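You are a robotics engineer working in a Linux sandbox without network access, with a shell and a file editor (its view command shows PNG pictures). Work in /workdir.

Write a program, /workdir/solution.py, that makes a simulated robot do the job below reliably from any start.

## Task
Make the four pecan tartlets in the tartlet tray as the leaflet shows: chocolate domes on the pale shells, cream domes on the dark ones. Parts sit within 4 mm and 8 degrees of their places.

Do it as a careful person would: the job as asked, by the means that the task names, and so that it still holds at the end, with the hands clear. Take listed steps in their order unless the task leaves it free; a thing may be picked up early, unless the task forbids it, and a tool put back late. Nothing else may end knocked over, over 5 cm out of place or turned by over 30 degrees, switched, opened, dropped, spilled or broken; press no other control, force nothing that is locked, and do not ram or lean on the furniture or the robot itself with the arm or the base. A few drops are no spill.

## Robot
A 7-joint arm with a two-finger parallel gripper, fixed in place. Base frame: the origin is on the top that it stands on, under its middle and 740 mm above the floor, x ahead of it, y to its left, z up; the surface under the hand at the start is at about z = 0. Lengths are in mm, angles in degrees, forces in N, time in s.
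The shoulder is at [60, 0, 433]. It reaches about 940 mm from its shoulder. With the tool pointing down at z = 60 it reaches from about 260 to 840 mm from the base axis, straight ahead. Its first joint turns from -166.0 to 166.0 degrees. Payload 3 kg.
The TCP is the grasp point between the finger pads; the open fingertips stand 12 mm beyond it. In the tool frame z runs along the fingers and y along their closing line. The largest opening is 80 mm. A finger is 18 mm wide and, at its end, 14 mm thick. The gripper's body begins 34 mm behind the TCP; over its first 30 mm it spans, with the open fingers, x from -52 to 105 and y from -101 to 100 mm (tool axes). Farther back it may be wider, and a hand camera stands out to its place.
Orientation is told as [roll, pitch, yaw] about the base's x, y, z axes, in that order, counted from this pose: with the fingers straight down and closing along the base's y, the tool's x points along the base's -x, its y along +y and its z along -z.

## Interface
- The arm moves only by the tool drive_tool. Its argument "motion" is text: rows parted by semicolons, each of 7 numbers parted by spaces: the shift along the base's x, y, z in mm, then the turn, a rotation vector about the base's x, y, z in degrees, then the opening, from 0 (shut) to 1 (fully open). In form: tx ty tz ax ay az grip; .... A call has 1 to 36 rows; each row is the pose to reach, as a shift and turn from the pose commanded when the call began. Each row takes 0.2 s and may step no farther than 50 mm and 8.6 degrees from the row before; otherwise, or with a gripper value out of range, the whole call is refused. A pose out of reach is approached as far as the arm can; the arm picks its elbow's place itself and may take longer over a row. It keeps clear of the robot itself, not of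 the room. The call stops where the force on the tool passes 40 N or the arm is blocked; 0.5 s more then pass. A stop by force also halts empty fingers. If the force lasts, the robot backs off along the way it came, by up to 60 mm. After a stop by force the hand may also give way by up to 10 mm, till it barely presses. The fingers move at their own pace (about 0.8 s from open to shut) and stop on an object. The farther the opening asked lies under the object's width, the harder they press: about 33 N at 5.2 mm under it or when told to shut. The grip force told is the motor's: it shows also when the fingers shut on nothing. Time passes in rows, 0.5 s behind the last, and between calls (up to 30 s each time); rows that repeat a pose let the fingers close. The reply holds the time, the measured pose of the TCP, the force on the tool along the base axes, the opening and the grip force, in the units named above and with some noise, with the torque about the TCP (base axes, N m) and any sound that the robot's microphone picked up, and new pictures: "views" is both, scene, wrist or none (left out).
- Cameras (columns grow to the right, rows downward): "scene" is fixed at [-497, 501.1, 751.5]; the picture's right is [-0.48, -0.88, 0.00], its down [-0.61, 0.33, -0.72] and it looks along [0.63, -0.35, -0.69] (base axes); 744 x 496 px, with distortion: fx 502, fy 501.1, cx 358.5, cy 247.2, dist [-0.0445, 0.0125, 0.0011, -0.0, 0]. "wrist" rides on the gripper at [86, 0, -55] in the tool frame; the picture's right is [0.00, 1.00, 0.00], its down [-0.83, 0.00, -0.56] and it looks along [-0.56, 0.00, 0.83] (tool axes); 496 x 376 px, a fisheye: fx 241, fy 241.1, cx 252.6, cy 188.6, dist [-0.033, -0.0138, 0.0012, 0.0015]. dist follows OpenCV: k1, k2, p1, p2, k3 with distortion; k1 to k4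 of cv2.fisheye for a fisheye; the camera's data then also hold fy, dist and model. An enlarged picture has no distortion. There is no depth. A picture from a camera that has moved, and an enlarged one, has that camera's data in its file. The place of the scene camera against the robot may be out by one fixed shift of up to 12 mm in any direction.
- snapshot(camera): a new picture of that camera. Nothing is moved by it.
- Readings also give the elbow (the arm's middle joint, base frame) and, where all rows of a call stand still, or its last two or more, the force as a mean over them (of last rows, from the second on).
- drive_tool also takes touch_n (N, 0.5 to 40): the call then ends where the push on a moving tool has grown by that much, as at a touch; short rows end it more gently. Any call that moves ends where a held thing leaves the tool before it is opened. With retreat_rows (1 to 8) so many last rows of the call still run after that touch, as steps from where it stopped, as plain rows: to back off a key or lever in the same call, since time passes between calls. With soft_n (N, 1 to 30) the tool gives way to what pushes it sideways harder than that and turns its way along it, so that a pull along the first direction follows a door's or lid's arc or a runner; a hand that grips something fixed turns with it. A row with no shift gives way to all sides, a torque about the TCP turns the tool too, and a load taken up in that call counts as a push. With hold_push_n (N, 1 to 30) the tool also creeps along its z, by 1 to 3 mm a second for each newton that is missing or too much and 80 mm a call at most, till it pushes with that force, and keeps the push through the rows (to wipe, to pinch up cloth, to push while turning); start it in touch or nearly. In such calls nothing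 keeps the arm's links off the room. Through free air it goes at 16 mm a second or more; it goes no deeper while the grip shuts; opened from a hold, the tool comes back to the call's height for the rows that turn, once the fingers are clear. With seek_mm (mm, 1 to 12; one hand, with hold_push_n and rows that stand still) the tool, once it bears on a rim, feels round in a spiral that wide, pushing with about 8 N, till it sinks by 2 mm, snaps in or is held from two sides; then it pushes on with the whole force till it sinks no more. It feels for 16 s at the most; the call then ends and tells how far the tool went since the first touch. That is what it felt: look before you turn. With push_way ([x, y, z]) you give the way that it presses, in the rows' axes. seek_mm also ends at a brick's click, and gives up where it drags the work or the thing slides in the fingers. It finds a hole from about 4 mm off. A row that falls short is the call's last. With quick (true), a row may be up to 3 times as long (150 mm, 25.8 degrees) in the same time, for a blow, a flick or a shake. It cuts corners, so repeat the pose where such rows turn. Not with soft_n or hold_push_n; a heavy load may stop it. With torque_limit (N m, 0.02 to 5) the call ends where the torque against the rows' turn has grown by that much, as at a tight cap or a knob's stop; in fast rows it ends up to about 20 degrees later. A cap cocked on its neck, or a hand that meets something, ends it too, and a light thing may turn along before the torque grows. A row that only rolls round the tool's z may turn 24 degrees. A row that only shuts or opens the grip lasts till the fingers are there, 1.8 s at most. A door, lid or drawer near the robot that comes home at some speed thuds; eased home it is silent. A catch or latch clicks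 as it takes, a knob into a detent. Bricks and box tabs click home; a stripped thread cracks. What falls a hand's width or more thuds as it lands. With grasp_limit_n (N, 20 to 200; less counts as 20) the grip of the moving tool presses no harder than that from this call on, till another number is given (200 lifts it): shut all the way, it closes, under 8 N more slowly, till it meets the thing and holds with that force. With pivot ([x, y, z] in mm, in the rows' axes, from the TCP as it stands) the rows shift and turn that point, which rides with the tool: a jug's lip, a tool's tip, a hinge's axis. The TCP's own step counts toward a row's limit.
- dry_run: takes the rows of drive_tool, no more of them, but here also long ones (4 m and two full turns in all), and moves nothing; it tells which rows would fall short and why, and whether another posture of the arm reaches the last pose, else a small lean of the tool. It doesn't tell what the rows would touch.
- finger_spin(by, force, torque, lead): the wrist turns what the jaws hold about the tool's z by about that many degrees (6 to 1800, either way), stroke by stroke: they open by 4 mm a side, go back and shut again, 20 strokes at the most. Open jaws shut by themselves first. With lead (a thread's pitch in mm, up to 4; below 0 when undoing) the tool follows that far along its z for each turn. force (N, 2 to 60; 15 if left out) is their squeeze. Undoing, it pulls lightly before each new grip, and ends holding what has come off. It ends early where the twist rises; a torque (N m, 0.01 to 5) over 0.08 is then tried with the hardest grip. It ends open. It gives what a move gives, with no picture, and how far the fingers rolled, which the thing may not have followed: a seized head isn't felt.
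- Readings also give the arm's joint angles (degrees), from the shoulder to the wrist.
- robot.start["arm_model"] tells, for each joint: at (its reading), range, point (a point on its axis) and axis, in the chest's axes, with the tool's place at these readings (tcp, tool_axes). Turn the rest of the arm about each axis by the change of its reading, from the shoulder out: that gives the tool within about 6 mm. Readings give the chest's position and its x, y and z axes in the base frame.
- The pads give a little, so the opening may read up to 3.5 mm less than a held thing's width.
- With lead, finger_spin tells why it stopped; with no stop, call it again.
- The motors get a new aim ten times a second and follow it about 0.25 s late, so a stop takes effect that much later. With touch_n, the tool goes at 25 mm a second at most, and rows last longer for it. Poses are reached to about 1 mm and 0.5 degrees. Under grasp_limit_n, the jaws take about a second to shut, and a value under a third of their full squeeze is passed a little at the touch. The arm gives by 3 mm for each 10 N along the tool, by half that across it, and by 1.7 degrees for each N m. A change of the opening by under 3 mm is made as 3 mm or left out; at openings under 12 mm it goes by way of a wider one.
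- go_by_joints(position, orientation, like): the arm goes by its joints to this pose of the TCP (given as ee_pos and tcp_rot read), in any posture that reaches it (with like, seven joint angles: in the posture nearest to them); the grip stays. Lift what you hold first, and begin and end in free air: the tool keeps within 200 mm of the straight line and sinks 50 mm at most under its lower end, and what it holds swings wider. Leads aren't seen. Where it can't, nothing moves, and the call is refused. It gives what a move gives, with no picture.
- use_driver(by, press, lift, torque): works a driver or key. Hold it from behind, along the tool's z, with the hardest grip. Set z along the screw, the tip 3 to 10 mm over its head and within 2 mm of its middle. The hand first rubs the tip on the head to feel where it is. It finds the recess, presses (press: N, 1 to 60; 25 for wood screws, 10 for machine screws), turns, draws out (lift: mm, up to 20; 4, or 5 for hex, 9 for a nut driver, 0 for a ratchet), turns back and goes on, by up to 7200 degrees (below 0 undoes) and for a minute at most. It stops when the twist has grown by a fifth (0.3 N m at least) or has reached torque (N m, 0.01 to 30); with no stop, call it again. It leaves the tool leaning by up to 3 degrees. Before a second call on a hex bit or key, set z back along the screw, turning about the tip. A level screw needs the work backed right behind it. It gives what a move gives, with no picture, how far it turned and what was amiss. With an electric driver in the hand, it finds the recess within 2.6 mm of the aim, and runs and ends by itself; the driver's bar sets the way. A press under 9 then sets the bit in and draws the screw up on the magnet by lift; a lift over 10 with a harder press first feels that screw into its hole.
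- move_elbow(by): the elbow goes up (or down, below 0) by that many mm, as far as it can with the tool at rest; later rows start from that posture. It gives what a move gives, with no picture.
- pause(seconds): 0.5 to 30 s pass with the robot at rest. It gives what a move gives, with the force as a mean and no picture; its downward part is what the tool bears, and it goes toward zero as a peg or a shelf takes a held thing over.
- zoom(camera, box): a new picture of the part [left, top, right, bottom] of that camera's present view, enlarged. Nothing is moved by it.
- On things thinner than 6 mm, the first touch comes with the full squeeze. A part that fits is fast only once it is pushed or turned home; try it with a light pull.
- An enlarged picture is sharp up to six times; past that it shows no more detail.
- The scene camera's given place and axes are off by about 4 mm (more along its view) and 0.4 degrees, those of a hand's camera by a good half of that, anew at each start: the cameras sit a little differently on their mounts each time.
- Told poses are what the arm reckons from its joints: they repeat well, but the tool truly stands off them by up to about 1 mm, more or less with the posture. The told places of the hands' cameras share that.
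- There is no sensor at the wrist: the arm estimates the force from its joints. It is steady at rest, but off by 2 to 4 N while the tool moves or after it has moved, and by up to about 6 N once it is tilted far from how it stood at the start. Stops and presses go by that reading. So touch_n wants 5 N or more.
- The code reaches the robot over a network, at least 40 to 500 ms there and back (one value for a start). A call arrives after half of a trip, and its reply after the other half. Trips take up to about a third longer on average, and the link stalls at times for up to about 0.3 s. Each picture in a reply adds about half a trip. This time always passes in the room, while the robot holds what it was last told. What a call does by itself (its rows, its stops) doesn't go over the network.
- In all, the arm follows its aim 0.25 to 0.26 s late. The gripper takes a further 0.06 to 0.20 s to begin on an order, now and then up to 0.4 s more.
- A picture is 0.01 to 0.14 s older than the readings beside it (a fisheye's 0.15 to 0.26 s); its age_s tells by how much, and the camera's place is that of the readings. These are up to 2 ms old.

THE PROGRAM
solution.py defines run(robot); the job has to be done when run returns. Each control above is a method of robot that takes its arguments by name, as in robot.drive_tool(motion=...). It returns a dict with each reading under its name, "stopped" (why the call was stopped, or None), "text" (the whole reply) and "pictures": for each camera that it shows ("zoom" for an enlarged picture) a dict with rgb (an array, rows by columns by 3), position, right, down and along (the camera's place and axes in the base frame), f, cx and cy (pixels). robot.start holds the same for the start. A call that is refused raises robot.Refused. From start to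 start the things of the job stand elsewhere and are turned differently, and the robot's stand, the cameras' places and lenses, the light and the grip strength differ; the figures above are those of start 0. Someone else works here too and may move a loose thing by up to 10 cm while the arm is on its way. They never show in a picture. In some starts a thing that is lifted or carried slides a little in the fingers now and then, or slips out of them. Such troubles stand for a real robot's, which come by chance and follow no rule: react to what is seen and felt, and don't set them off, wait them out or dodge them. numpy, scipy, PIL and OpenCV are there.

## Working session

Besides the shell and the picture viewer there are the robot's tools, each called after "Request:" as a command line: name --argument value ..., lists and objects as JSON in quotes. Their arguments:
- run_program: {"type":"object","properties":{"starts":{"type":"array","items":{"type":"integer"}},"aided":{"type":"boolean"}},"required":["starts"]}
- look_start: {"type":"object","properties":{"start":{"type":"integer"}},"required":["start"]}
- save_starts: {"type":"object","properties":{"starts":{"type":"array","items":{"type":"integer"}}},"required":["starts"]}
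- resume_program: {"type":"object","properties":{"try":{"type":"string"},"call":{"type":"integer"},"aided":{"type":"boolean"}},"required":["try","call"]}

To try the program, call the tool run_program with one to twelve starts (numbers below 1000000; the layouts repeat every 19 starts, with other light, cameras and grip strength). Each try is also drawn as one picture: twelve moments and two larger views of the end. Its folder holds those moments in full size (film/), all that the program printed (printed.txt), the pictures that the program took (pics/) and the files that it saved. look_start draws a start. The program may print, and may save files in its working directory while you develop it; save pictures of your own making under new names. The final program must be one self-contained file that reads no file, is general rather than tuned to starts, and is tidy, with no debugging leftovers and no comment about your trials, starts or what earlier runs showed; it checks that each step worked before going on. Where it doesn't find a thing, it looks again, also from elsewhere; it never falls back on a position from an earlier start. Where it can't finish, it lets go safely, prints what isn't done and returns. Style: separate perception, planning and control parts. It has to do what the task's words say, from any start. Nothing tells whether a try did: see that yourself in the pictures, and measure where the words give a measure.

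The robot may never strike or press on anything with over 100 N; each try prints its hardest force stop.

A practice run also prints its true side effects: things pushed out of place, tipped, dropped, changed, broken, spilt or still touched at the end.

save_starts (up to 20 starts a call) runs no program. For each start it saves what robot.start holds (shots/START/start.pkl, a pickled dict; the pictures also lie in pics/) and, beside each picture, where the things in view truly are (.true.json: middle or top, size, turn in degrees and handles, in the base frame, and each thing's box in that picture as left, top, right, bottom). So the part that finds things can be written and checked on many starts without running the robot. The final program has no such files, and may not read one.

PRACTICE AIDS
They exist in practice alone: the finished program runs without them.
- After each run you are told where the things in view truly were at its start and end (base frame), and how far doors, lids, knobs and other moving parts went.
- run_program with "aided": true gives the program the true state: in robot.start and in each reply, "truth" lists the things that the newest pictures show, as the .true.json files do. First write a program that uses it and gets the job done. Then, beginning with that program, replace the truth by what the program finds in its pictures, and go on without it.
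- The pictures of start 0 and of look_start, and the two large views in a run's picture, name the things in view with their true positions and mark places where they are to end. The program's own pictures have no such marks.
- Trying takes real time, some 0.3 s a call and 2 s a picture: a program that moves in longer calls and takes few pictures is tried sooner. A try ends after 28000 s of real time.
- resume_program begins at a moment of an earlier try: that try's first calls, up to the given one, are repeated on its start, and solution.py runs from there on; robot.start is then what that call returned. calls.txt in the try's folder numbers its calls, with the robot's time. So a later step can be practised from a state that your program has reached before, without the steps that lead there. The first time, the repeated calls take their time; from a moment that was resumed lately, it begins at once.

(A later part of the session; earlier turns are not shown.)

View /workdir/view/m0.png

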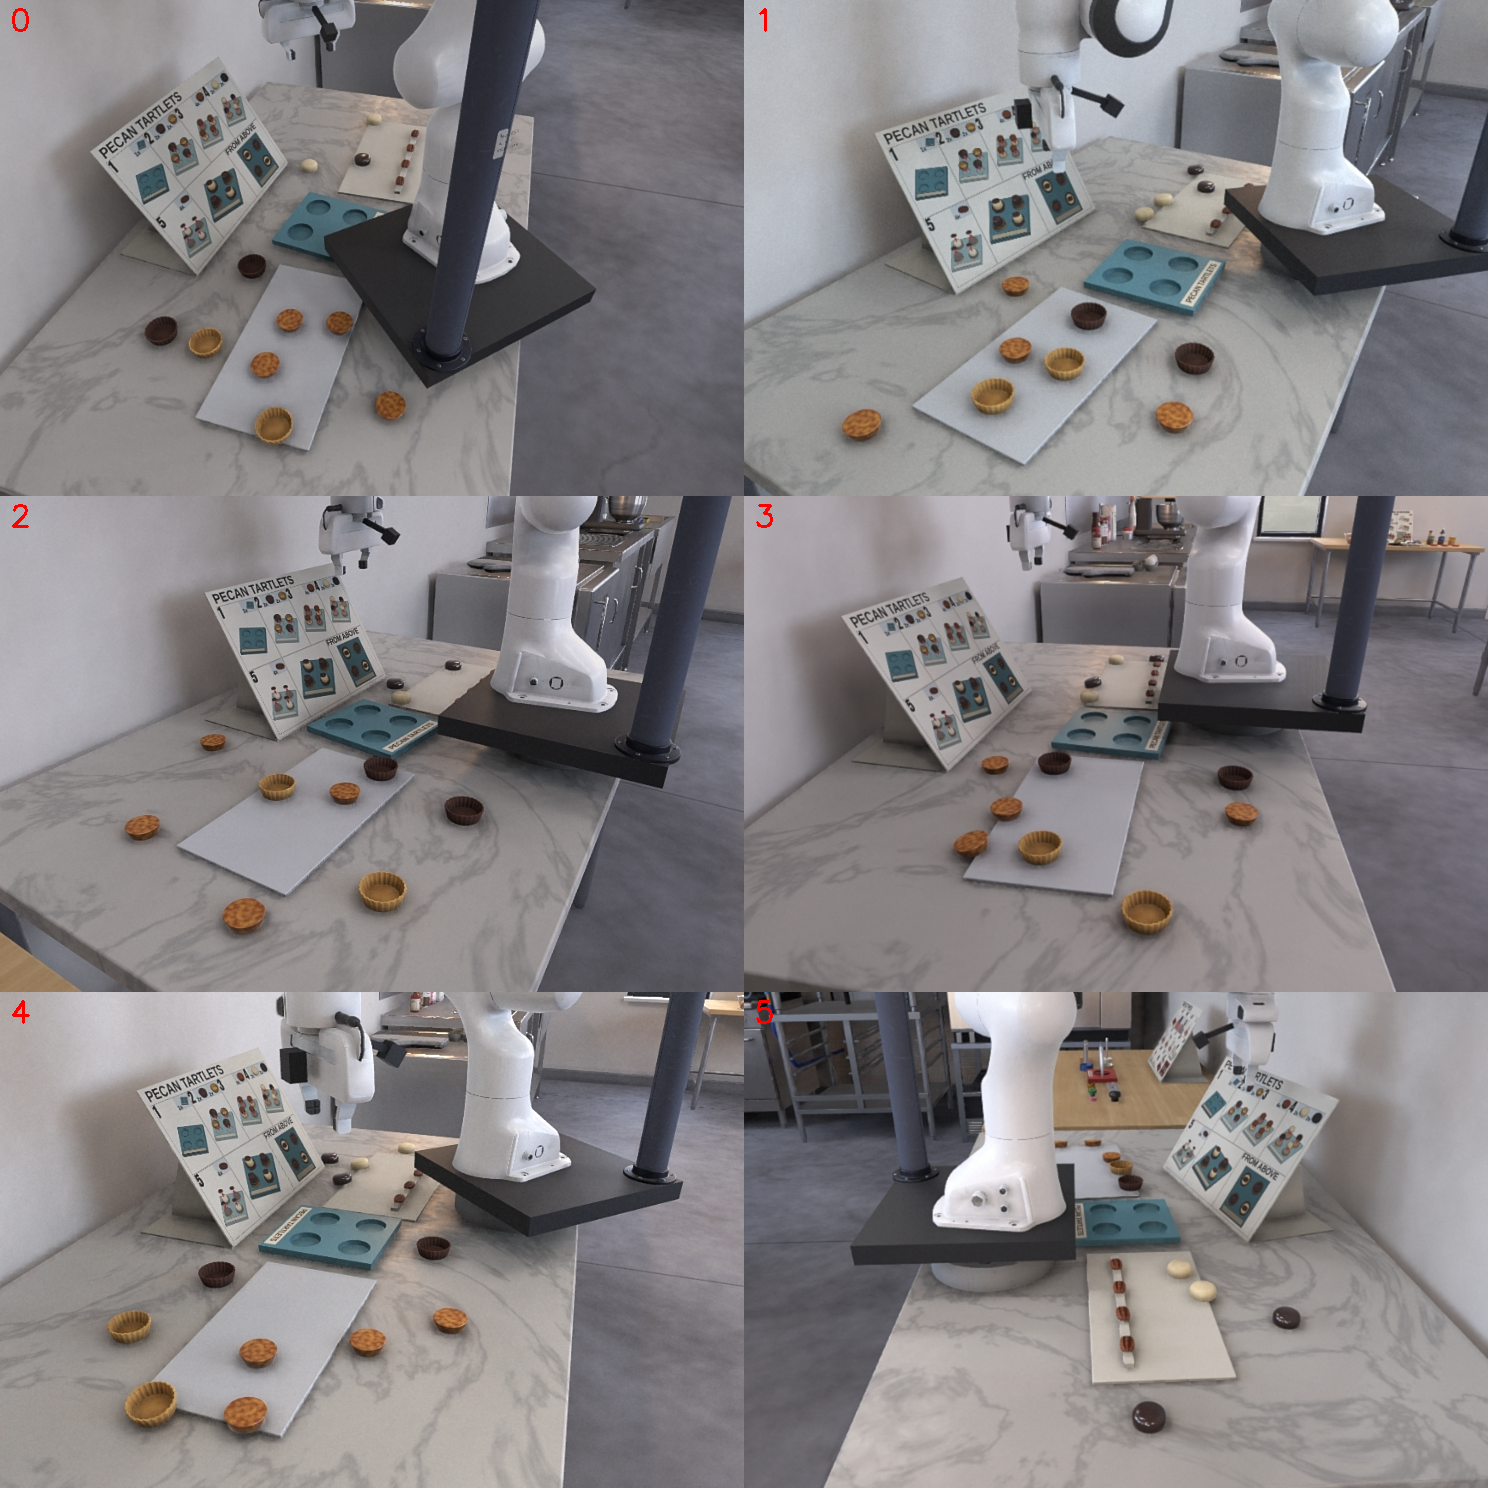

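View /workdir/view/m1.png

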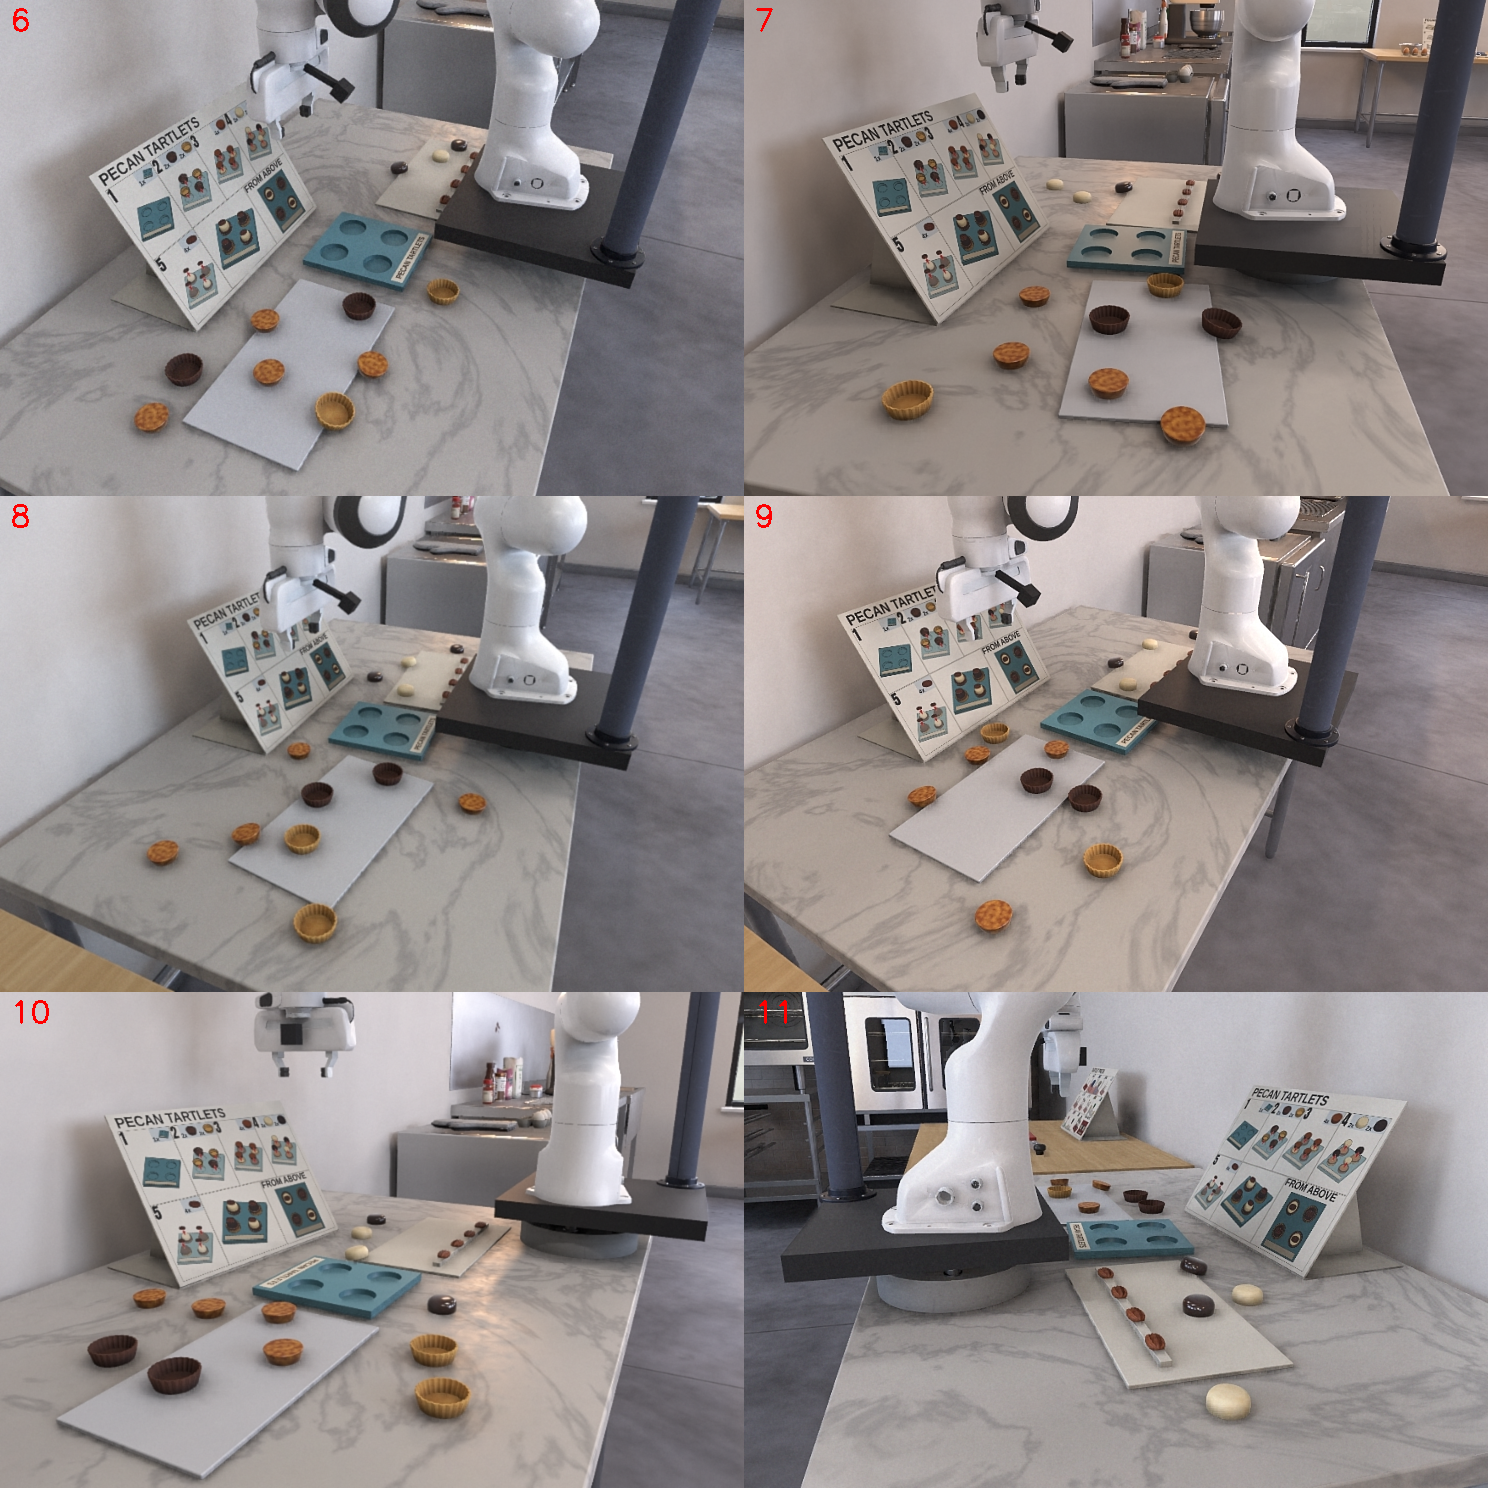

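View /workdir/view/m2.png

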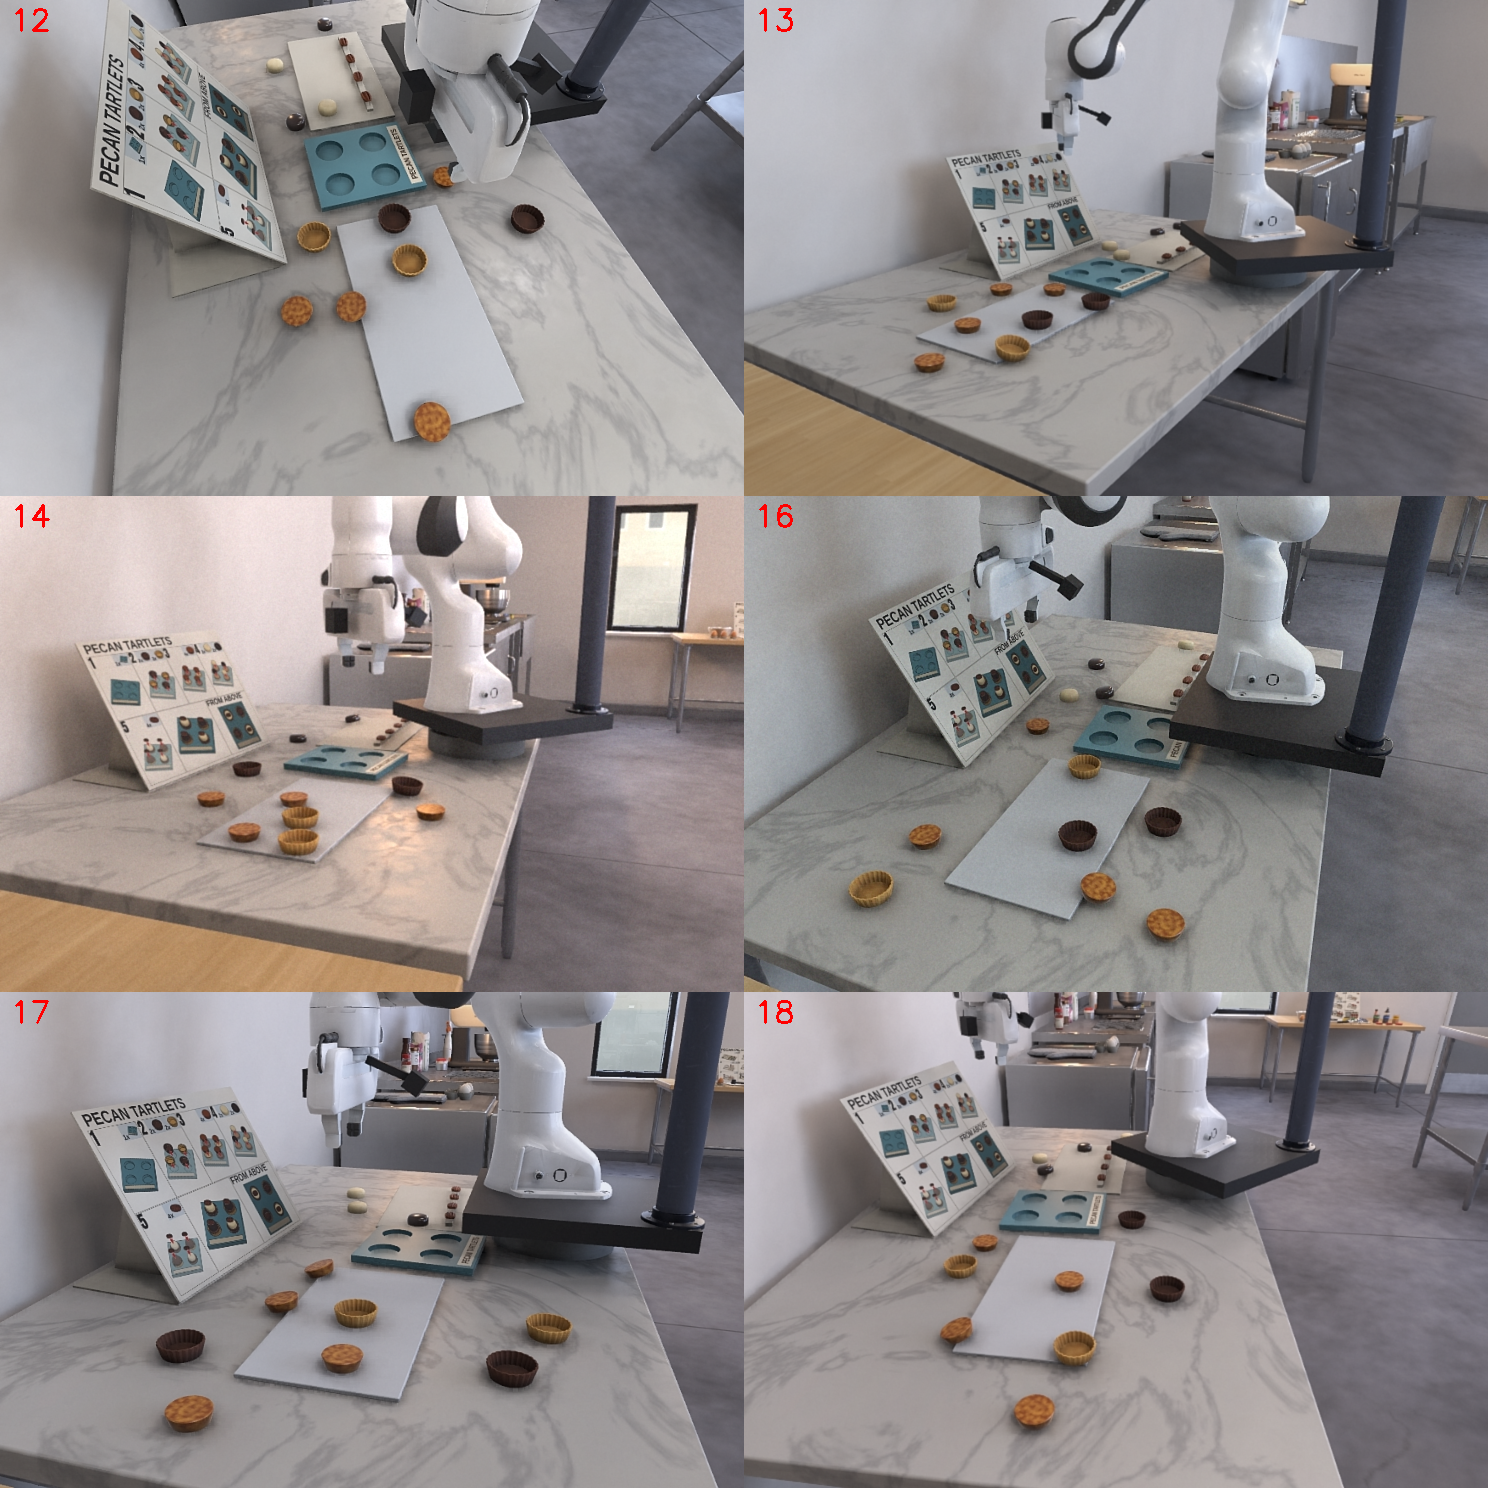

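```bash
cd /workdir && cat > dev/tr.py <<'E'
import json,os,numpy as np
for s in range(19):
    f=f'shots/{s}/pics/000_scene.true.json'
    if not os.path.exists(f): continue
    T=json.load(open(f))['things']
    print('==',s,len(T))
    t=[a for a in T if 'tray' in a['name']]
    if t: print('  tray',t[0]['centre'],t[0]['yaw'],t[0]['size'], 'r=%.0f az=%.0f'%(np.hypot(*t[0]['centre'][:2]),np.degrees(np.arctan2(t[0]['centre'][1],t[0]['centre'][0]))))
    for n in ['shell','disc','dome','pecan half']:
        print('  ',n,' '.join('(%d,%d,%d r%d%s%s)'%(*a['centre'],np.hypot(a['centre'][0]-60,a['centre'][1]),' T%d'%a['tilt'] if a['tilt'] else '', ' y%d'%a['yaw'] if n=='pecan half' else '') for a in T if n in a['name']))
    o=[a['name'] for a in T if not any(n in a['name'] for n in ['tray','shell','disc','dome','pecan half'])]
    if o: print(o)
E
python3 dev/tr.py; python3 -c "import torch" ; python3 -c "import sklearn"; python3 -c "import matplotlib"; which gcc g++ cc; python3 --version
```

```text
== 0 16
  tray [256.0, 146.0, 8.0] -51.0 [180.0, 202.0, 15.0] r=295 az=30
   shell (-115,433,16 r467) (153,541,10 r548) (227,342,10 r380) (89,479,10 r479)
   disc (60,332,14 r332) (-6,405,14 r410) (-169,260,8 r346) (11,256,14 r260)
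   dome (381,-283,9 r427) (496,90,9 r445) (608,-165,15 r572) (449,-37,15 r390)
   pecan half (319,-69,19 r268 y-39) (374,-120,19 r336 y-47) (429,-171,19 r406 y-39)
== 1 16
  tray [328.0, 4.0, 8.0] -130.0 [180.0, 202.0, 15.0] r=328 az=1
   shell (641,268,16 r639) (349,249,10 r381) (477,115,16 r432) (536,224,16 r526)
   disc (808,275,8 r796) (416,353,8 r501) (579,-13,8 r519) (600,173,14 r567)
   dome (77,-459,12 r459 T10) (279,-237,12 r322 T10) (216,-297,13 r335 T12) (95,-341,15 r342)
   pecan half (153,-146,19 r173 y-129) (102,-201,19 r205 y-137) (1,-311,19 r316 y-137)
== 2 16
  tray [313.0, 131.0, 8.0] -97.0 [180.0, 202.0, 15.0] r=339 az=23
   shell (66,544,10 r544) (50,327,10 r327) (213,288,16 r326) (322,424,16 r498)
   disc (536,348,8 r589) (180,661,8 r671) (424,603,8 r704) (223,382,14 r415)
   dome (398,-109,9 r355) (337,-21,15 r277) (180,-382,9 r400) (328,-289,15 r394)
   pecan half (215,-58,19 r165 y-86) (215,-133,19 r204 y-94) (215,-207,19 r258 y-86)
== 3 16
  tray [233.0, 141.0, 8.0] -95.0 [180.0, 202.0, 15.0] r=272 az=31
   shell (122,634,10 r637) (11,300,10 r303) (312,308,16 r397) (270,544,16 r583)
   disc (365,546,12 r625 T13) (6,407,8 r410) (416,316,8 r476) (346,458,14 r539)
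   dome (331,-128,14 r299 T15) (319,-31,15 r260) (302,-319,15 r400) (195,-353,14 r377 T14)
   pecan half (185,-59,19 r138 y-85) (186,-134,19 r183 y-93) (187,-208,19 r243 y-85)
== 4 16
  tray [367.0, -36.0, 8.0] 45.0 [180.0, 202.0, 15.0] r=369 az=-6
   shell (734,104,10 r681) (589,16,10 r529) (237,91,10 r199) (733,281,14 r729 T10)
   disc (330,282,8 r390) (642,344,14 r676) (456,277,8 r483) (595,243,14 r587)
   dome (208,-413,9 r438) (169,-333,14 r350 T15) (10,-393,9 r396) (242,-270,13 r325 T12)
   pecan half (192,-107,19 r169 y-132) (139,-159,19 r177 y-140) (85,-211,19 r212 y-132)
== 5 16
  tray [239.0, 131.0, 8.0] -88.0 [180.0, 202.0, 15.0] r=273 az=29
   shell (465,597,10 r721) (272,314,16 r378) (259,414,16 r459)
   disc (106,615,12 r616 T13) (240,495,14 r526) (198,622,12 r637 T13)
   dome (231,-413,9 r447) (322,-73,15 r271) (348,-144,15 r321) (462,-216,9 r456)
   pecan half (215,-58,19 r165 y-86) (215,-133,19 r204 y-94) (215,-207,19 r258 y-86) (215,-282,19 r321 y-94)
['leaflet']
== 6 16
  tray [272.0, 222.0, 8.0] -89.0 [180.0, 202.0, 15.0] r=351 az=39
   shell (160,606,15 r614 T13) (218,391,16 r421) (406,629,10 r717) (101,288,10 r290)
   disc (282,582,14 r622) (146,500,11 r507 T9) (347,487,14 r565) (393,721,8 r794)
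   dome (335,-98,13 r291 T13) (262,-191,15 r278) (238,-267,15 r320)
   pecan half (189,2,19 r129 y-87) (188,-73,19 r147 y-95) (187,-147,19 r194 y-87) (185,-222,19 r254 y-95)
== 7 16
  tray [274.0, 28.0, 8.0] -87.0 [180.0, 202.0, 15.0] r=275 az=6
   shell (447,536,10 r661) (101,290,14 r292 T12) (255,314,16 r369) (191,189,16 r229)
   disc (133,517,11 r522 T10) (385,253,8 r411) (363,418,8 r516) (226,461,14 r489)
   dome (117,-481,9 r484) (522,-326,9 r565) (433,-243,9 r445) (352,-330,13 r440 T11)
   pecan half (204,-153,19 r210 y-88) (202,-228,19 r268 y-96) (199,-302,19 r332 y-88)
== 8 16
  tray [270.0, 144.0, 8.0] -87.0 [180.0, 202.0, 15.0] r=306 az=28
   shell (173,671,10 r680) (296,425,16 r486) (204,317,16 r348) (265,537,16 r574)
   disc (355,559,12 r632 T14) (40,333,8 r333) (454,645,8 r755) (403,300,8 r455)
   dome (247,-377,9 r420) (292,-42,15 r235) (345,-216,14 r357 T15) (398,-100,9 r352)
   pecan half (191,-50,19 r140 y-83) (195,-125,19 r183 y-91) (198,-200,19 r242 y-83)
== 9 16
  tray [245.0, 176.0, 8.0] -90.0 [180.0, 202.0, 15.0] r=302 az=36
   shell (34,534,10 r534) (134,425,10 r431) (228,433,16 r464) (402,342,10 r483)
   disc (105,693,8 r694) (372,564,11 r644 T10) (258,331,14 r385) (380,418,8 r526)
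   dome (366,-86,13 r317 T11) (276,12,15 r216) (344,-239,15 r371) (267,-389,9 r440)
   pecan half (215,-8,19 r155 y-86) (215,-83,19 r175 y-94)
['leaflet']
== 10 16
  tray [441.0, -290.0, 8.0] 0.0 [180.0, 202.0, 15.0] r=528 az=-33
   shell (696,-25,10 r636) (777,-415,10 r828) (796,-296,16 r793) (597,-72,10 r541)
   disc (614,-405,8 r686) (690,-226,14 r669) (593,-299,14 r611) (625,-508,8 r759)
   dome (448,-117,9 r405) (296,-336,13 r410 T13) (160,-396,9 r408) (44,-420,9 r420)
   pecan half (250,-188,19 r267 y-175) (175,-188,19 r220 y177) (100,-189,19 r193 y-175)
== 11 16
  tray [302.0, 135.0, 8.0] -97.0 [180.0, 202.0, 15.0] r=331 az=24
   shell (98,446,10 r447) (416,330,10 r485) (411,430,10 r555) (244,487,16 r520)
   disc (358,547,13 r622 T17) (266,610,12 r643 T15) (119,244,8 r251) (280,338,14 r403)
   dome (359,-47,14 r302 T16) (392,-161,9 r368) (251,-398,9 r441) (306,-191,15 r311)
   pecan half (215,-58,19 r165 y-86) (215,-133,19 r204 y-94) (215,-207,19 r258 y-86)
== 12 16
  tray [272.0, 176.0, 8.0] -89.0 [180.0, 202.0, 15.0] r=324 az=33
   shell (254,410,16 r453) (253,324,16 r377) (22,381,10 r382) (396,323,10 r466)
   disc (363,462,12 r552 T14) (300,644,14 r687) (128,252,8 r261) (447,446,8 r590)
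   dome (381,22,9 r321) (399,-194,9 r390) (306,2,15 r246) (242,-347,9 r391)
   pecan half (215,-8,19 r155 y-86) (215,-83,19 r175 y-94) (215,-157,19 r220 y-86)
== 13 16
  tray [347.0, -21.0, 8.0] -140.0 [180.0, 202.0, 15.0] r=348 az=-3
   shell (588,358,15 r637 T16) (534,239,16 r530) (412,164,16 r388) (708,99,10 r655)
   disc (718,371,8 r755) (481,69,14 r426) (588,29,8 r528) (658,237,14 r643)
   dome (126,-397,12 r402 T10) (284,-165,15 r278) (290,-277,9 r360) (36,-466,9 r466)
   pecan half (182,-122,19 r172 y-131) (129,-175,19 r188 y-139)
['leaflet']
== 14 15
  tray [328.0, 3.0, 8.0] -141.0 [180.0, 202.0, 15.0] r=328 az=1
   shell (591,395,16 r661) (535,-24,10 r475) (317,225,13 r341 T8) (552,304,16 r578) (520,253,3 r524)
   disc (646,127,8 r599) (347,351,8 r453) (645,320,14 r666) (525,208,14 r509)
   dome (126,-389,13 r394 T12) (341,-246,9 r373)
   pecan half (182,-122,19 r172 y-131) (129,-175,19 r188 y-139) (76,-228,19 r228 y-131)
== 16 16
  tray [232.0, 123.0, 8.0] -87.0 [180.0, 202.0, 15.0] r=263 az=28
   shell (279,280,16 r355) (215,459,16 r484) (108,374,10 r377) (432,657,10 r755)
   disc (149,546,11 r553 T10) (47,573,8 r573) (432,536,8 r652) (429,163,8 r403)
   dome (360,-28,12 r301 T10) (429,9,9 r369) (262,-375,12 r425 T10) (439,-178,9 r418)
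   pecan half (202,-69,19 r157 y-88) (200,-144,19 r200 y-96) (198,-218,19 r258 y-88)
== 17 16
  tray [222.0, 132.0, 8.0] -93.0 [180.0, 202.0, 15.0] r=258 az=31
   shell (12,403,10 r405) (54,519,10 r519) (439,571,10 r685) (258,437,16 r479)
   disc (242,554,14 r583) (368,420,11 r520 T11) (360,692,8 r754) (357,290,13 r415 T19)
   dome (255,-17,15 r195) (399,-91,9 r351) (434,-208,9 r427)
   pecan half (196,-52,19 r145 y-82) (201,-126,19 r189 y-90) (206,-201,19 r248 y-82) (211,-275,19 r313 y-90)
== 18 16
  tray [363.0, -52.0, 8.0] -134.0 [180.0, 202.0, 15.0] r=367 az=-8
   shell (627,40,10 r568) (395,314,10 r459) (269,86,10 r226) (604,345,16 r644)
   disc (705,402,8 r760) (711,207,13 r683 T17) (510,202,14 r493) (551,-14,8 r491)
   dome (251,-266,13 r327 T12) (209,-354,9 r384) (-99,-348,9 r382) (69,-339,15 r339)
   pecan half (182,-122,19 r172 y-131) (129,-175,19 r188 y-139) (76,-228,19 r228 y-131)
Python 3.13.15Traceback (most recent call last):
  File "<string>", line 1, in <module>
    import torch
ModuleNotFoundError: No module named 'torch'
Traceback (most recent call last):
  File "<string>", line 1, in <module>
    import sklearn
ModuleNotFoundError: No module named 'sklearn'
Traceback (most recent call last):
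  File "<string>", line 1, in <module>
    import matplotlib
ModuleNotFoundError: No module named 'matplotlib'
which: no gcc in (/usr/local/sbin:/usr/local/bin:/usr/sbin:/usr/bin:/sbin:/bin)
which: no g++ in (/usr/local/sbin:/usr/local/bin:/usr/sbin:/usr/bin:/sbin:/bin)
which: no cc in (/usr/local/sbin:/usr/local/bin:/usr/sbin:/usr/bin:/sbin:/bin)
```

```bash
cd /workdir && grep -o '{"name": "[a-z ]*", "centre": \[520[^}]*}' shots/14/pics/000_scene.true.json; grep -o '{"name": "leaflet[^}]*}' shots/*/pics/000_scene.true.json; cat > solution.py <<'E'
import numpy as np
def run(robot):
    r=robot.zoom(camera='scene',box=[80,90,340,290])
    print({k:v for k,v in r['pictures']['zoom'].items() if k!='rgb'}, r['pictures']['zoom']['rgb'].shape)
    print(r['text'])
    r=robot.zoom(camera='scene',box=[180,170,320,290])
    r=robot.zoom(camera='scene',box=[100,90,330,200])
    r=robot.zoom(camera='scene',box=[240,250,400,360])
    r=robot.zoom(camera='scene',box=[340,200,480,300])
    r=robot.zoom(camera='wrist',box=[100,20,400,250])
    print({k:v for k,v in r['pictures']['zoom'].items() if k!='rgb'}, r['pictures']['zoom']['rgb'].shape)
    print(robot.dry_run(motion='0 400 -260 0 0 0 1')['text'])
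    print(robot.dry_run(motion='0 400 -260 0 0 0 1'))
    print([a for a in dir(robot) if not a.startswith('_')])
E
```

```text
{"name": "shell board", "centre": [520.0, 253.0, 3.0], "size": [350.0, 190.0, 6.0], "yaw": -138.0, "tilt": 0, "foot_top_z": [0.0, 6.0], "box": [196, 282, 394, 368]}
shots/13/pics/000_scene.true.json:{"name": "leaflet", "centre": [508.0, -265.0, 133.0], "size": [420.0, 193.0, 265.0], "yaw": -134.0, "tilt": 0, "foot_top_z": [0.0, 265.0], "box": [195, 142, 358, 282]}
shots/5/pics/000_scene.true.json:{"name": "leaflet", "centre": [510.0, 263.0, 133.0], "size": [420.0, 193.0, 265.0], "yaw": -76.0, "tilt": 0, "foot_top_z": [0.0, 265.0], "box": [419, 64, 596, 252]}
shots/9/pics/000_scene.true.json:{"name": "leaflet", "centre": [557.0, 274.0, 133.0], "size": [420.0, 193.0, 265.0], "yaw": -89.0, "tilt": 0, "foot_top_z": [0.0, 265.0], "box": [91, 85, 307, 267]}
```

Request:
run_program --starts '[10]' --aided true

```text
start 10: the program ran to its end; ended at 2 s after 8 calls; force stops 0; side effects: none; picture: runs/003_start10/film.png
truly, at the start (base frame, mm): tartlet tray middle [441.0, -290.0, 8.0], turned 0.0 degrees; plain tartlet shell middle [696.0, -25.0, 10.0], turned -49.0 degrees; pecan filling disc middle [614.0, -405.0, 8.0], turned -11.0 degrees; chocolate dome middle [448.0, -117.0, 9.0], turned 1.0 degrees; pecan half middle [250.0, -188.0, 19.0], turned -175.0 degrees; cocoa tartlet shell middle [777.0, -415.0, 10.0], turned 77.0 degrees; pecan filling disc middle [690.0, -226.0, 14.0], turned -140.0 degrees; bourbon cream dome middle [296.0, -336.0, 13.0], turned -167.0 degrees; pecan half middle [175.0, -188.0, 19.0], turned 177.0 degrees; cocoa tartlet shell middle [796.0, -296.0, 16.0], turned 126.0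 degrees; pecan filling disc middle [593.0, -299.0, 14.0], turned 72.0 degrees; bourbon cream dome middle [160.0, -396.0, 9.0], turned 153.0 degrees; pecan half middle [100.0, -189.0, 19.0], turned -175.0 degrees; plain tartlet shell middle [597.0, -72.0, 10.0], turned 48.0 degrees; pecan filling disc middle [625.0, -508.0, 8.0], turned -132.0 degrees; chocolate dome middle [44.0, -420.0, 9.0], turned 32.0 degrees
truly, at the end (base frame, mm): tartlet tray middle [441.0, -290.0, 8.0], turned 0.0 degrees; plain tartlet shell middle [696.0, -25.0, 10.0], turned -49.0 degrees; pecan filling disc middle [614.0, -405.0, 8.0], turned -11.0 degrees; chocolate dome middle [448.0, -117.0, 9.0], turned 1.0 degrees; pecan half middle [250.0, -188.0, 19.0], turned -175.0 degrees; cocoa tartlet shell middle [777.0, -415.0, 10.0], turned 77.0 degrees; pecan filling disc middle [690.0, -226.0, 14.0], turned -140.0 degrees; bourbon cream dome middle [296.0, -336.0, 13.0], turned -167.0 degrees; pecan half middle [175.0, -188.0, 19.0], turned 177.0 degrees; cocoa tartlet shell middle [796.0, -296.0, 16.0], turned 126.0 degrees; pecan filling disc middle [593.0, -299.0, 14.0], turned 72.0 degrees; bourbon cream dome middle [160.0, -396.0, 9.0], turned 153.0 degrees; pecan half middle [100.0, -189.0, 19.0], turned -175.0 degrees; plain tartlet shell middle [597.0, -72.0, 10.0], turned 48.0 degrees; pecan filling disc middle [625.0, -508.0, 8.0], turned -132.0 degrees; chocolate dome middle [44.0, -420.0, 9.0], turned 32.0 degrees
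 'f': 251.8, 'cx': 254.8, 'cy': 349.3, 'age_s': 0.167} (496, 496, 3)
every row is in reach
{'stopped': None, 'text': 'every row is in reach', 'every row is in reach': '', 'truth': [{'name': 'tartlet tray', 'centre': [441.0, -290.0, 8.0], 'size': [180.0, 202.0, 15.0], 'yaw': 0.0, 'tilt': 0, 'foot_top_z': [0.0, 15.0]}, {'name': 'plain tartlet shell', 'centre': [696.0, -25.0, 10.0], 'size': [57.0, 57.0, 19.0], 'yaw': -49.0, 'tilt': 0, 'foot_top_z': [0.0, 19.0]}, {'name': 'pecan filling disc', 'centre': [614.0, -405.0, 8.0], 'size': [48.0, 48.0, 15.0], 'yaw': -11.0, 'tilt': 0, 'foot_top_z': [0.0, 15.0]}, {'name': 'chocolate dome', 'centre': [448.0, -117.0, 9.0], 'size': [42.0, 42.0, 18.0], 'yaw': 1.0, 'tilt': 0, 'foot_top_z': [0.0, 18.0]}, {'name': 'pecan half', 'centre': [250.0, -188.0, 19.0], 'size': [33.0, 20.0, 10.0], 'yaw': -175.0, 'tilt': 0, 'foot_top_z': [14.0, 24.0]}, {'name': 'cocoa tartlet shell', 'centre': [777.0, -415.0, 10.0], 'size': [57.0, 57.0, 19.0], 'yaw': 77.0, 'tilt': 0, 'foot_top_z': [0.0, 19.0]}, {'name': 'pecan filling disc', 'centre': [690.0, -226.0, 14.0], 'size': [48.0, 48.0, 15.0], 'yaw': -140.0, 'tilt': 0, 'foot_top_z': [6.0, 21.0]}, {'name': 'bourbon cream dome', 'centre': [296.0, -336.0, 13.0], 'size': [42.0, 42.0, 18.0], 'yaw': -167.0, 'tilt': 13, 'foot_top_z': [-1.0, 27.0]}, {'name': 'pecan half', 'centre': [175.0, -188.0, 19.0], 'size': [33.0, 20.0, 10.0], 'yaw': 177.0, 'tilt': 0, 'foot_top_z': [14.0, 24.0]}, {'name': 'cocoa tartlet shell', 'centre': [796.0, -296.0, 16.0], 'size': [57.0, 57.0, 19.0], 'yaw': 126.0, 'tilt': 0, 'foot_top_z': [6.0, 25.0]}, {'name': 'pecan filling disc', 'centre': [593.0, -299.0, 14.0], 'size': [48.0, 48.0, 15.0], 'yaw': 72.0, 'tilt': 0, 'foot_top_z': [6.0, 21.0]}, {'name': 'bourbon cream dome', 'centre': [160.0,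 -396.0, 9.0], 'size': [42.0, 42.0, 18.0], 'yaw': 153.0, 'tilt': 0, 'foot_top_z': [0.0, 18.0]}, {'name': 'pecan half', 'centre': [100.0, -189.0, 19.0], 'size': [33.0, 20.0, 10.0], 'yaw': -175.0, 'tilt': 0, 'foot_top_z': [14.0, 24.0]}, {'name': 'plain tartlet shell', 'centre': [597.0, -72.0, 10.0], 'size': [57.0, 57.0, 19.0], 'yaw': 48.0, 'tilt': 0, 'foot_top_z': [0.0, 19.0]}, {'name': 'pecan filling disc', 'centre': [625.0, -508.0, 8.0], 'size': [48.0, 48.0, 15.0], 'yaw': -132.0, 'tilt': 0, 'foot_top_z': [0.0, 15.0]}, {'name': 'chocolate dome', 'centre': [44.0, -420.0, 9.0], 'size': [42.0, 42.0, 18.0], 'yaw': 32.0, 'tilt': 0, 'foot_top_z': [0.0, 18.0]}], 'pictures': {}}
['Refused', 'start']
```

```bash
cd /workdir && ls -R runs/003_start10; head -c 1500 runs/003_start10/printed.txt; cat runs/003_start10/calls.txt
```

```text
runs/003_start10:
calls.txt
film
film.png
pics
printed.txt
solution.py

runs/003_start10/film:
00_0s.png
01_0s.png
02_0s.png
03_0s.png
04_0s.png
05_0s.png
06_2s.png
07_2s.png
08_2s.png
09_2s.png
10_2s.png
11_2s.png

runs/003_start10/pics:
000_scene.json
000_scene.png
000_wrist.json
000_wrist.png
001_zoom.json
001_zoom.png
002_zoom.json
002_zoom.png
003_zoom.json
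003_zoom.png
004_zoom.json
004_zoom.png
005_zoom.json
005_zoom.png
006_zoom.json
006_zoom.png
{'position': array([1248.7,  169.4,  355.8]), 'right': array([-0.4663,  0.8846,  0.    ]), 'down': array([ 0.2425,  0.1278, -0.9617]), 'along': array([-0.8508, -0.4484, -0.2741]), 'f': 1545.9, 'cx': 742.5, 'cy': 393.7, 'age_s': 0.025} (500, 744, 3)
2.47 times; it has an f, cx and cy of its own
{'position': array([ 143.1, -478.8,  383.4]), 'right': array([-1.e-04,  1.e+00,  4.e-04]), 'down': array([ 8.264e-01, -1.000e-04,  5.631e-01]), 'along': array([ 5.631e-01,  4.000e-04, -8.264e-01]), 'f': 251.8, 'cx': 254.8, 'cy': 349.3, 'age_s': 0.167} (496, 496, 3)
every row is in reach
{'stopped': None, 'text': 'every row is in reach', 'every row is in reach': '', 'truth': [{'name': 'tartlet tray', 'centre': [441.0, -290.0, 8.0], 'size': [180.0, 202.0, 15.0], 'yaw': 0.0, 'tilt': 0, 'foot_top_z': [0.0, 15.0]}, {'name': 'plain tartlet shell', 'centre': [696.0, -25.0, 10.0], 'size': [57.0, 57.0, 19.0], 'yaw': -49.0, 'tilt': 0, 'foot_top_z': [0.0, 19.0]}, {'name': 'pecan filling disc', 'centre': [614.0, -405.0, 8.0], 'size': [48.0, 48.0, 15.0], 'yaw': -11.0, 'tilt': 0, 'foot_top_z': [0.0, 15.0]}, {'name': 'chocolate dome', 'centre': [448.0, -117.0, 9.0], 'size': [42.0, 42.0, 18.0], 'yaw': 1.0, 'tilt': 0, 'foot_top_z': [0.0, 18.0]}, {'name': 'pecan half', 'centre': [250.0, -188.0, 19.0], 'size': [33.0, 20.0, 10.0], 'yaw': -175.0, 'tilt': 0, 'foot_top_z': [14.0, 24.0]}, {'name': 'cocoa tartlet shell', 'centre': [777.0, -415.0, 10.0], 'size': [57.0, 57.0, 19.0], 'yaw': 77.0, 'tilt': 0, 'foot_1 0.1 s zoom
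2 0.3 s zoom
3 0.5 s zoom
4 0.8 s zoom
5 1.0 s zoom
6 1.3 s zoom
7 1.5 s dry_run
8 1.7 s dry_run
```

View /workdir/runs/003_start10/pics/001_zoom.png

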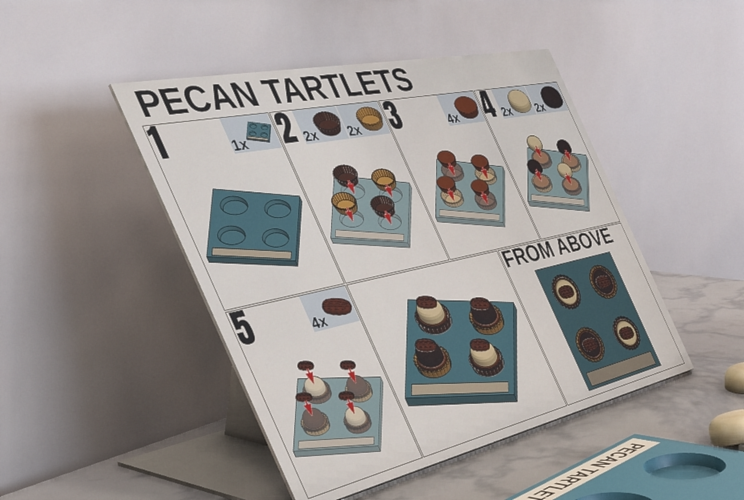

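View /workdir/runs/003_start10/pics/002_zoom.png

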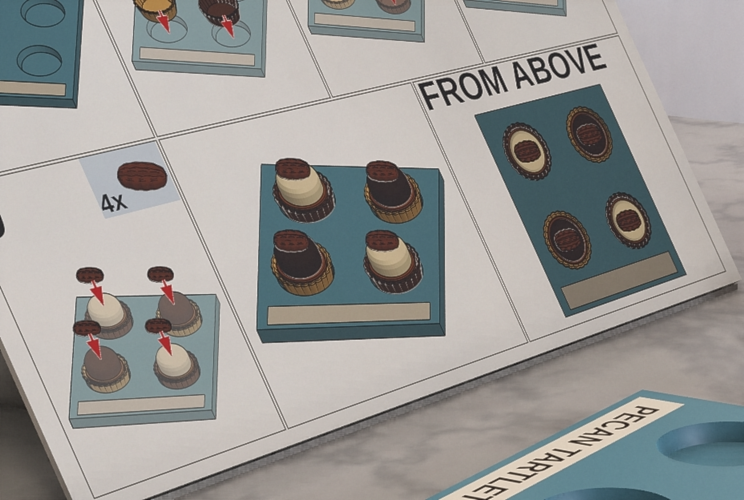

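View /workdir/runs/003_start10/film.png

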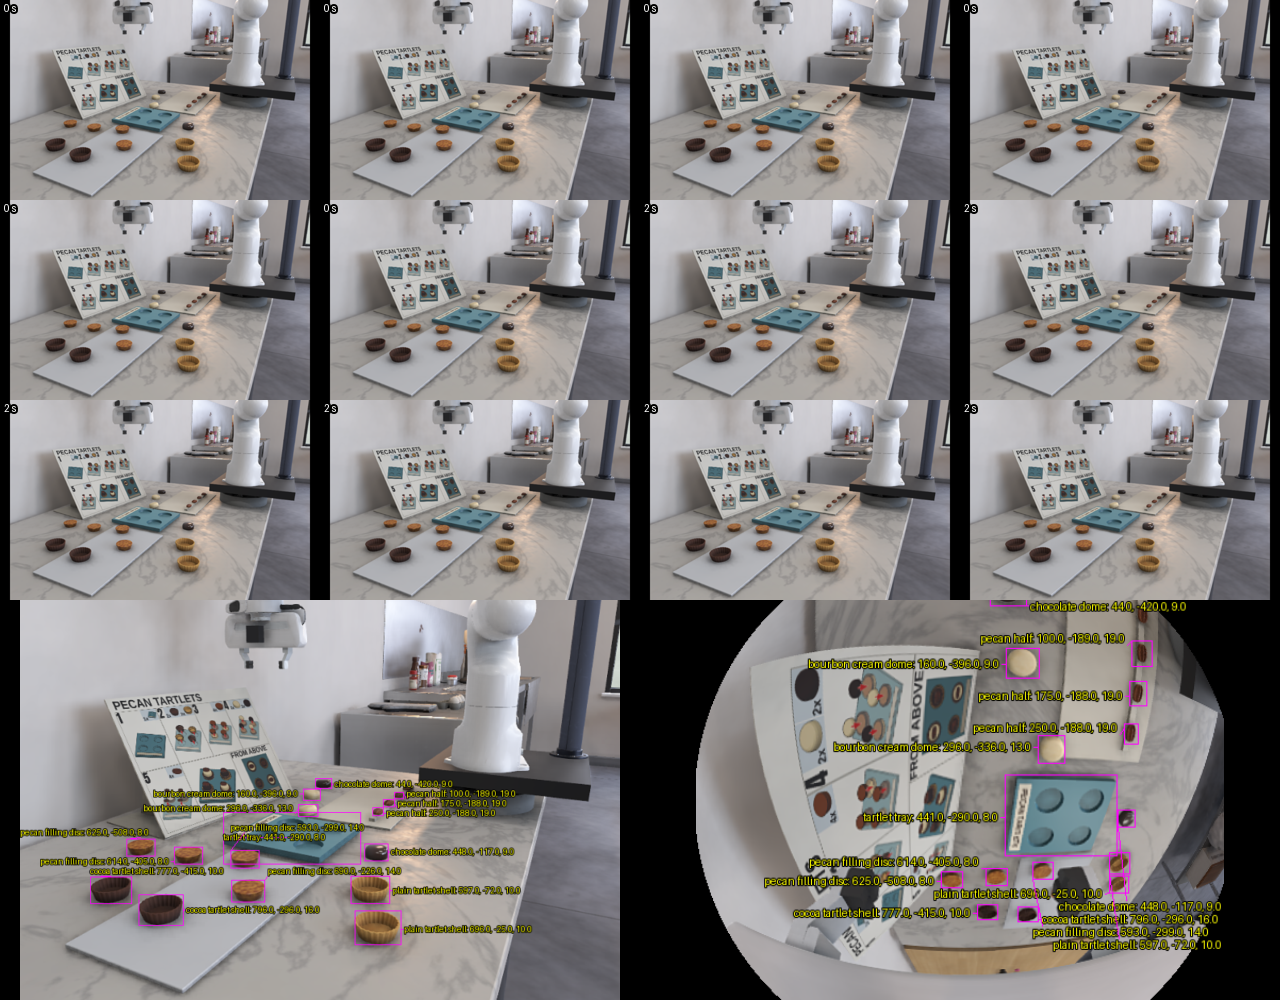

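View /workdir/runs/003_start10/pics/004_zoom.png

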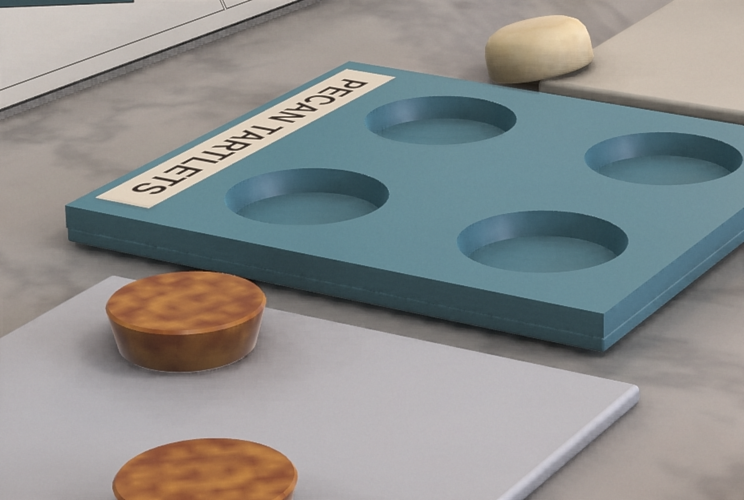

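```bash
cd /workdir && cat > dev/cam.py <<'E'
import numpy as np,cv2,pickle,json
def load(s):
    return pickle.load(open(f'/workdir/shots/{s}/start.pkl','rb'))
def loadpic(path):
    p=json.load(open(path+'.json'))
    p={k:(np.array(v,float) if isinstance(v,list) else v) for k,v in p.items()}
    p['rgb']=cv2.imread(path+'.png')[:,:,::-1].copy()
    return p
def axes(p): return np.array([p['right'],p['down'],p['along']],float)
def proj(p,X):
    X=np.atleast_2d(np.asarray(X,float)); c=(X-p['position'])@axes(p).T
    fy=p.get('fy',p['f']); d=p.get('dist')
    if p.get('model')=='fisheye':
        r=np.hypot(c[:,0],c[:,1]); t=np.arctan2(r,c[:,2]); td=t*(1+d[0]*t**2+d[1]*t**4+d[2]*t**6+d[3]*t**8)
        x=c[:,0]/np.maximum(r,1e-9)*td;y=c[:,1]/np.maximum(r,1e-9)*td
    else:
        x=c[:,0]/c[:,2];y=c[:,1]/c[:,2]
        if d is not None:
            r2=x*x+y*y;k=1+d[0]*r2+d[1]*r2*r2+d[4]*r2**3
            x,y=x*k+2*d[2]*x*y+d[3]*(r2+2*x*x),y*k+d[2]*(r2+2*y*y)+2*d[3]*x*y
    return np.stack([p['f']*x+p['cx'],fy*y+p['cy']],1)
def ray(p,uv):
    uv=np.atleast_2d(np.asarray(uv,float)); fy=p.get('fy',p['f']); d=p.get('dist')
    x=(uv[:,0]-p['cx'])/p['f'];y=(uv[:,1]-p['cy'])/fy
    if p.get('model')=='fisheye':
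        td=np.hypot(x,y);t=td.copy()
        for _ in range(12): t=td/(1+d[0]*t**2+d[1]*t**4+d[2]*t**6+d[3]*t**8)
        s=np.sin(t)/np.maximum(td,1e-9);c=np.stack([x*s,y*s,np.cos(t)],1)
    else:
        if d is not None:
            u=cv2.undistortPoints(np.stack([x,y],1)[:,None],np.eye(3),np.array(d))[:,0];x,y=u[:,0],u[:,1]
        c=np.stack([x,y,np.ones_like(x)],1);c/=np.linalg.norm(c,axis=1,keepdims=True)
    return c@axes(p)
def onplane(p,uv,z):
    r=ray(p,uv);return p['position']+r*((z-p['position'][2])/r[:,2])[:,None]
E
cat > dev/plate.py <<'E'
import sys;sys.path.insert(0,'dev')
from cam import *
pts={0:[(324,243),(429,376),(596,289),(429,387)],1:[(480,190),(570,275),(570,293)],2:[(438,213),(665,277),(665,290)],3:[(415,208),(621,212),(621,235)],4:[(414,159),(528,226),(682,190),(528,242)],5:[(108,253),(330,251),(330,271)],7:[(450,246),(701,264),(701,286)]}
for s,P in pts.items():
    p=load(s)['pictures']['scene']
    print(s,onplane(p,P,100).round(0)[:,:2].tolist())
    # height of last
    r=ray(p,P[-1])[0]
    for q in onplane(p,P[:-1],100):
        t=np.linalg.norm(q[:2]-p['position'][:2])/np.linalg.norm(r[:2]); x=p['position']+t*r
        if np.linalg.norm(x[:2]-q[:2])<10: print('   bottom',x.round(0))
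E
python3 dev/plate.py
```

```text
0 [[138.0, 225.0], [-195.0, 215.0], [-195.0, -138.0], [-210.0, 226.0]]
   bottom [-197.  213.   70.]
1 [[148.0, -139.0], [143.0, 200.0], [170.0, 247.0]]
   bottom [139. 203.  68.]
2 [[169.0, 157.0], [-199.0, 206.0], [-202.0, 245.0]]
   bottom [-203.  206.   80.]
3 [[148.0, 188.0], [-213.0, 141.0], [-187.0, 247.0]]
   bottom [-221.  144.   57.]
4 [[130.0, -175.0], [131.0, 185.0], [-229.0, 183.0], [168.0, 231.0]]
   bottom [128. 188.  72.]
5 [[-206.0, -108.0], [143.0, -117.0], [143.0, -181.0]]
   bottom [ 142. -117.   64.]
7 [[147.0, 198.0], [-208.0, 187.0], [-187.0, 263.0]]
   bottom [-214.  189.   67.]
```

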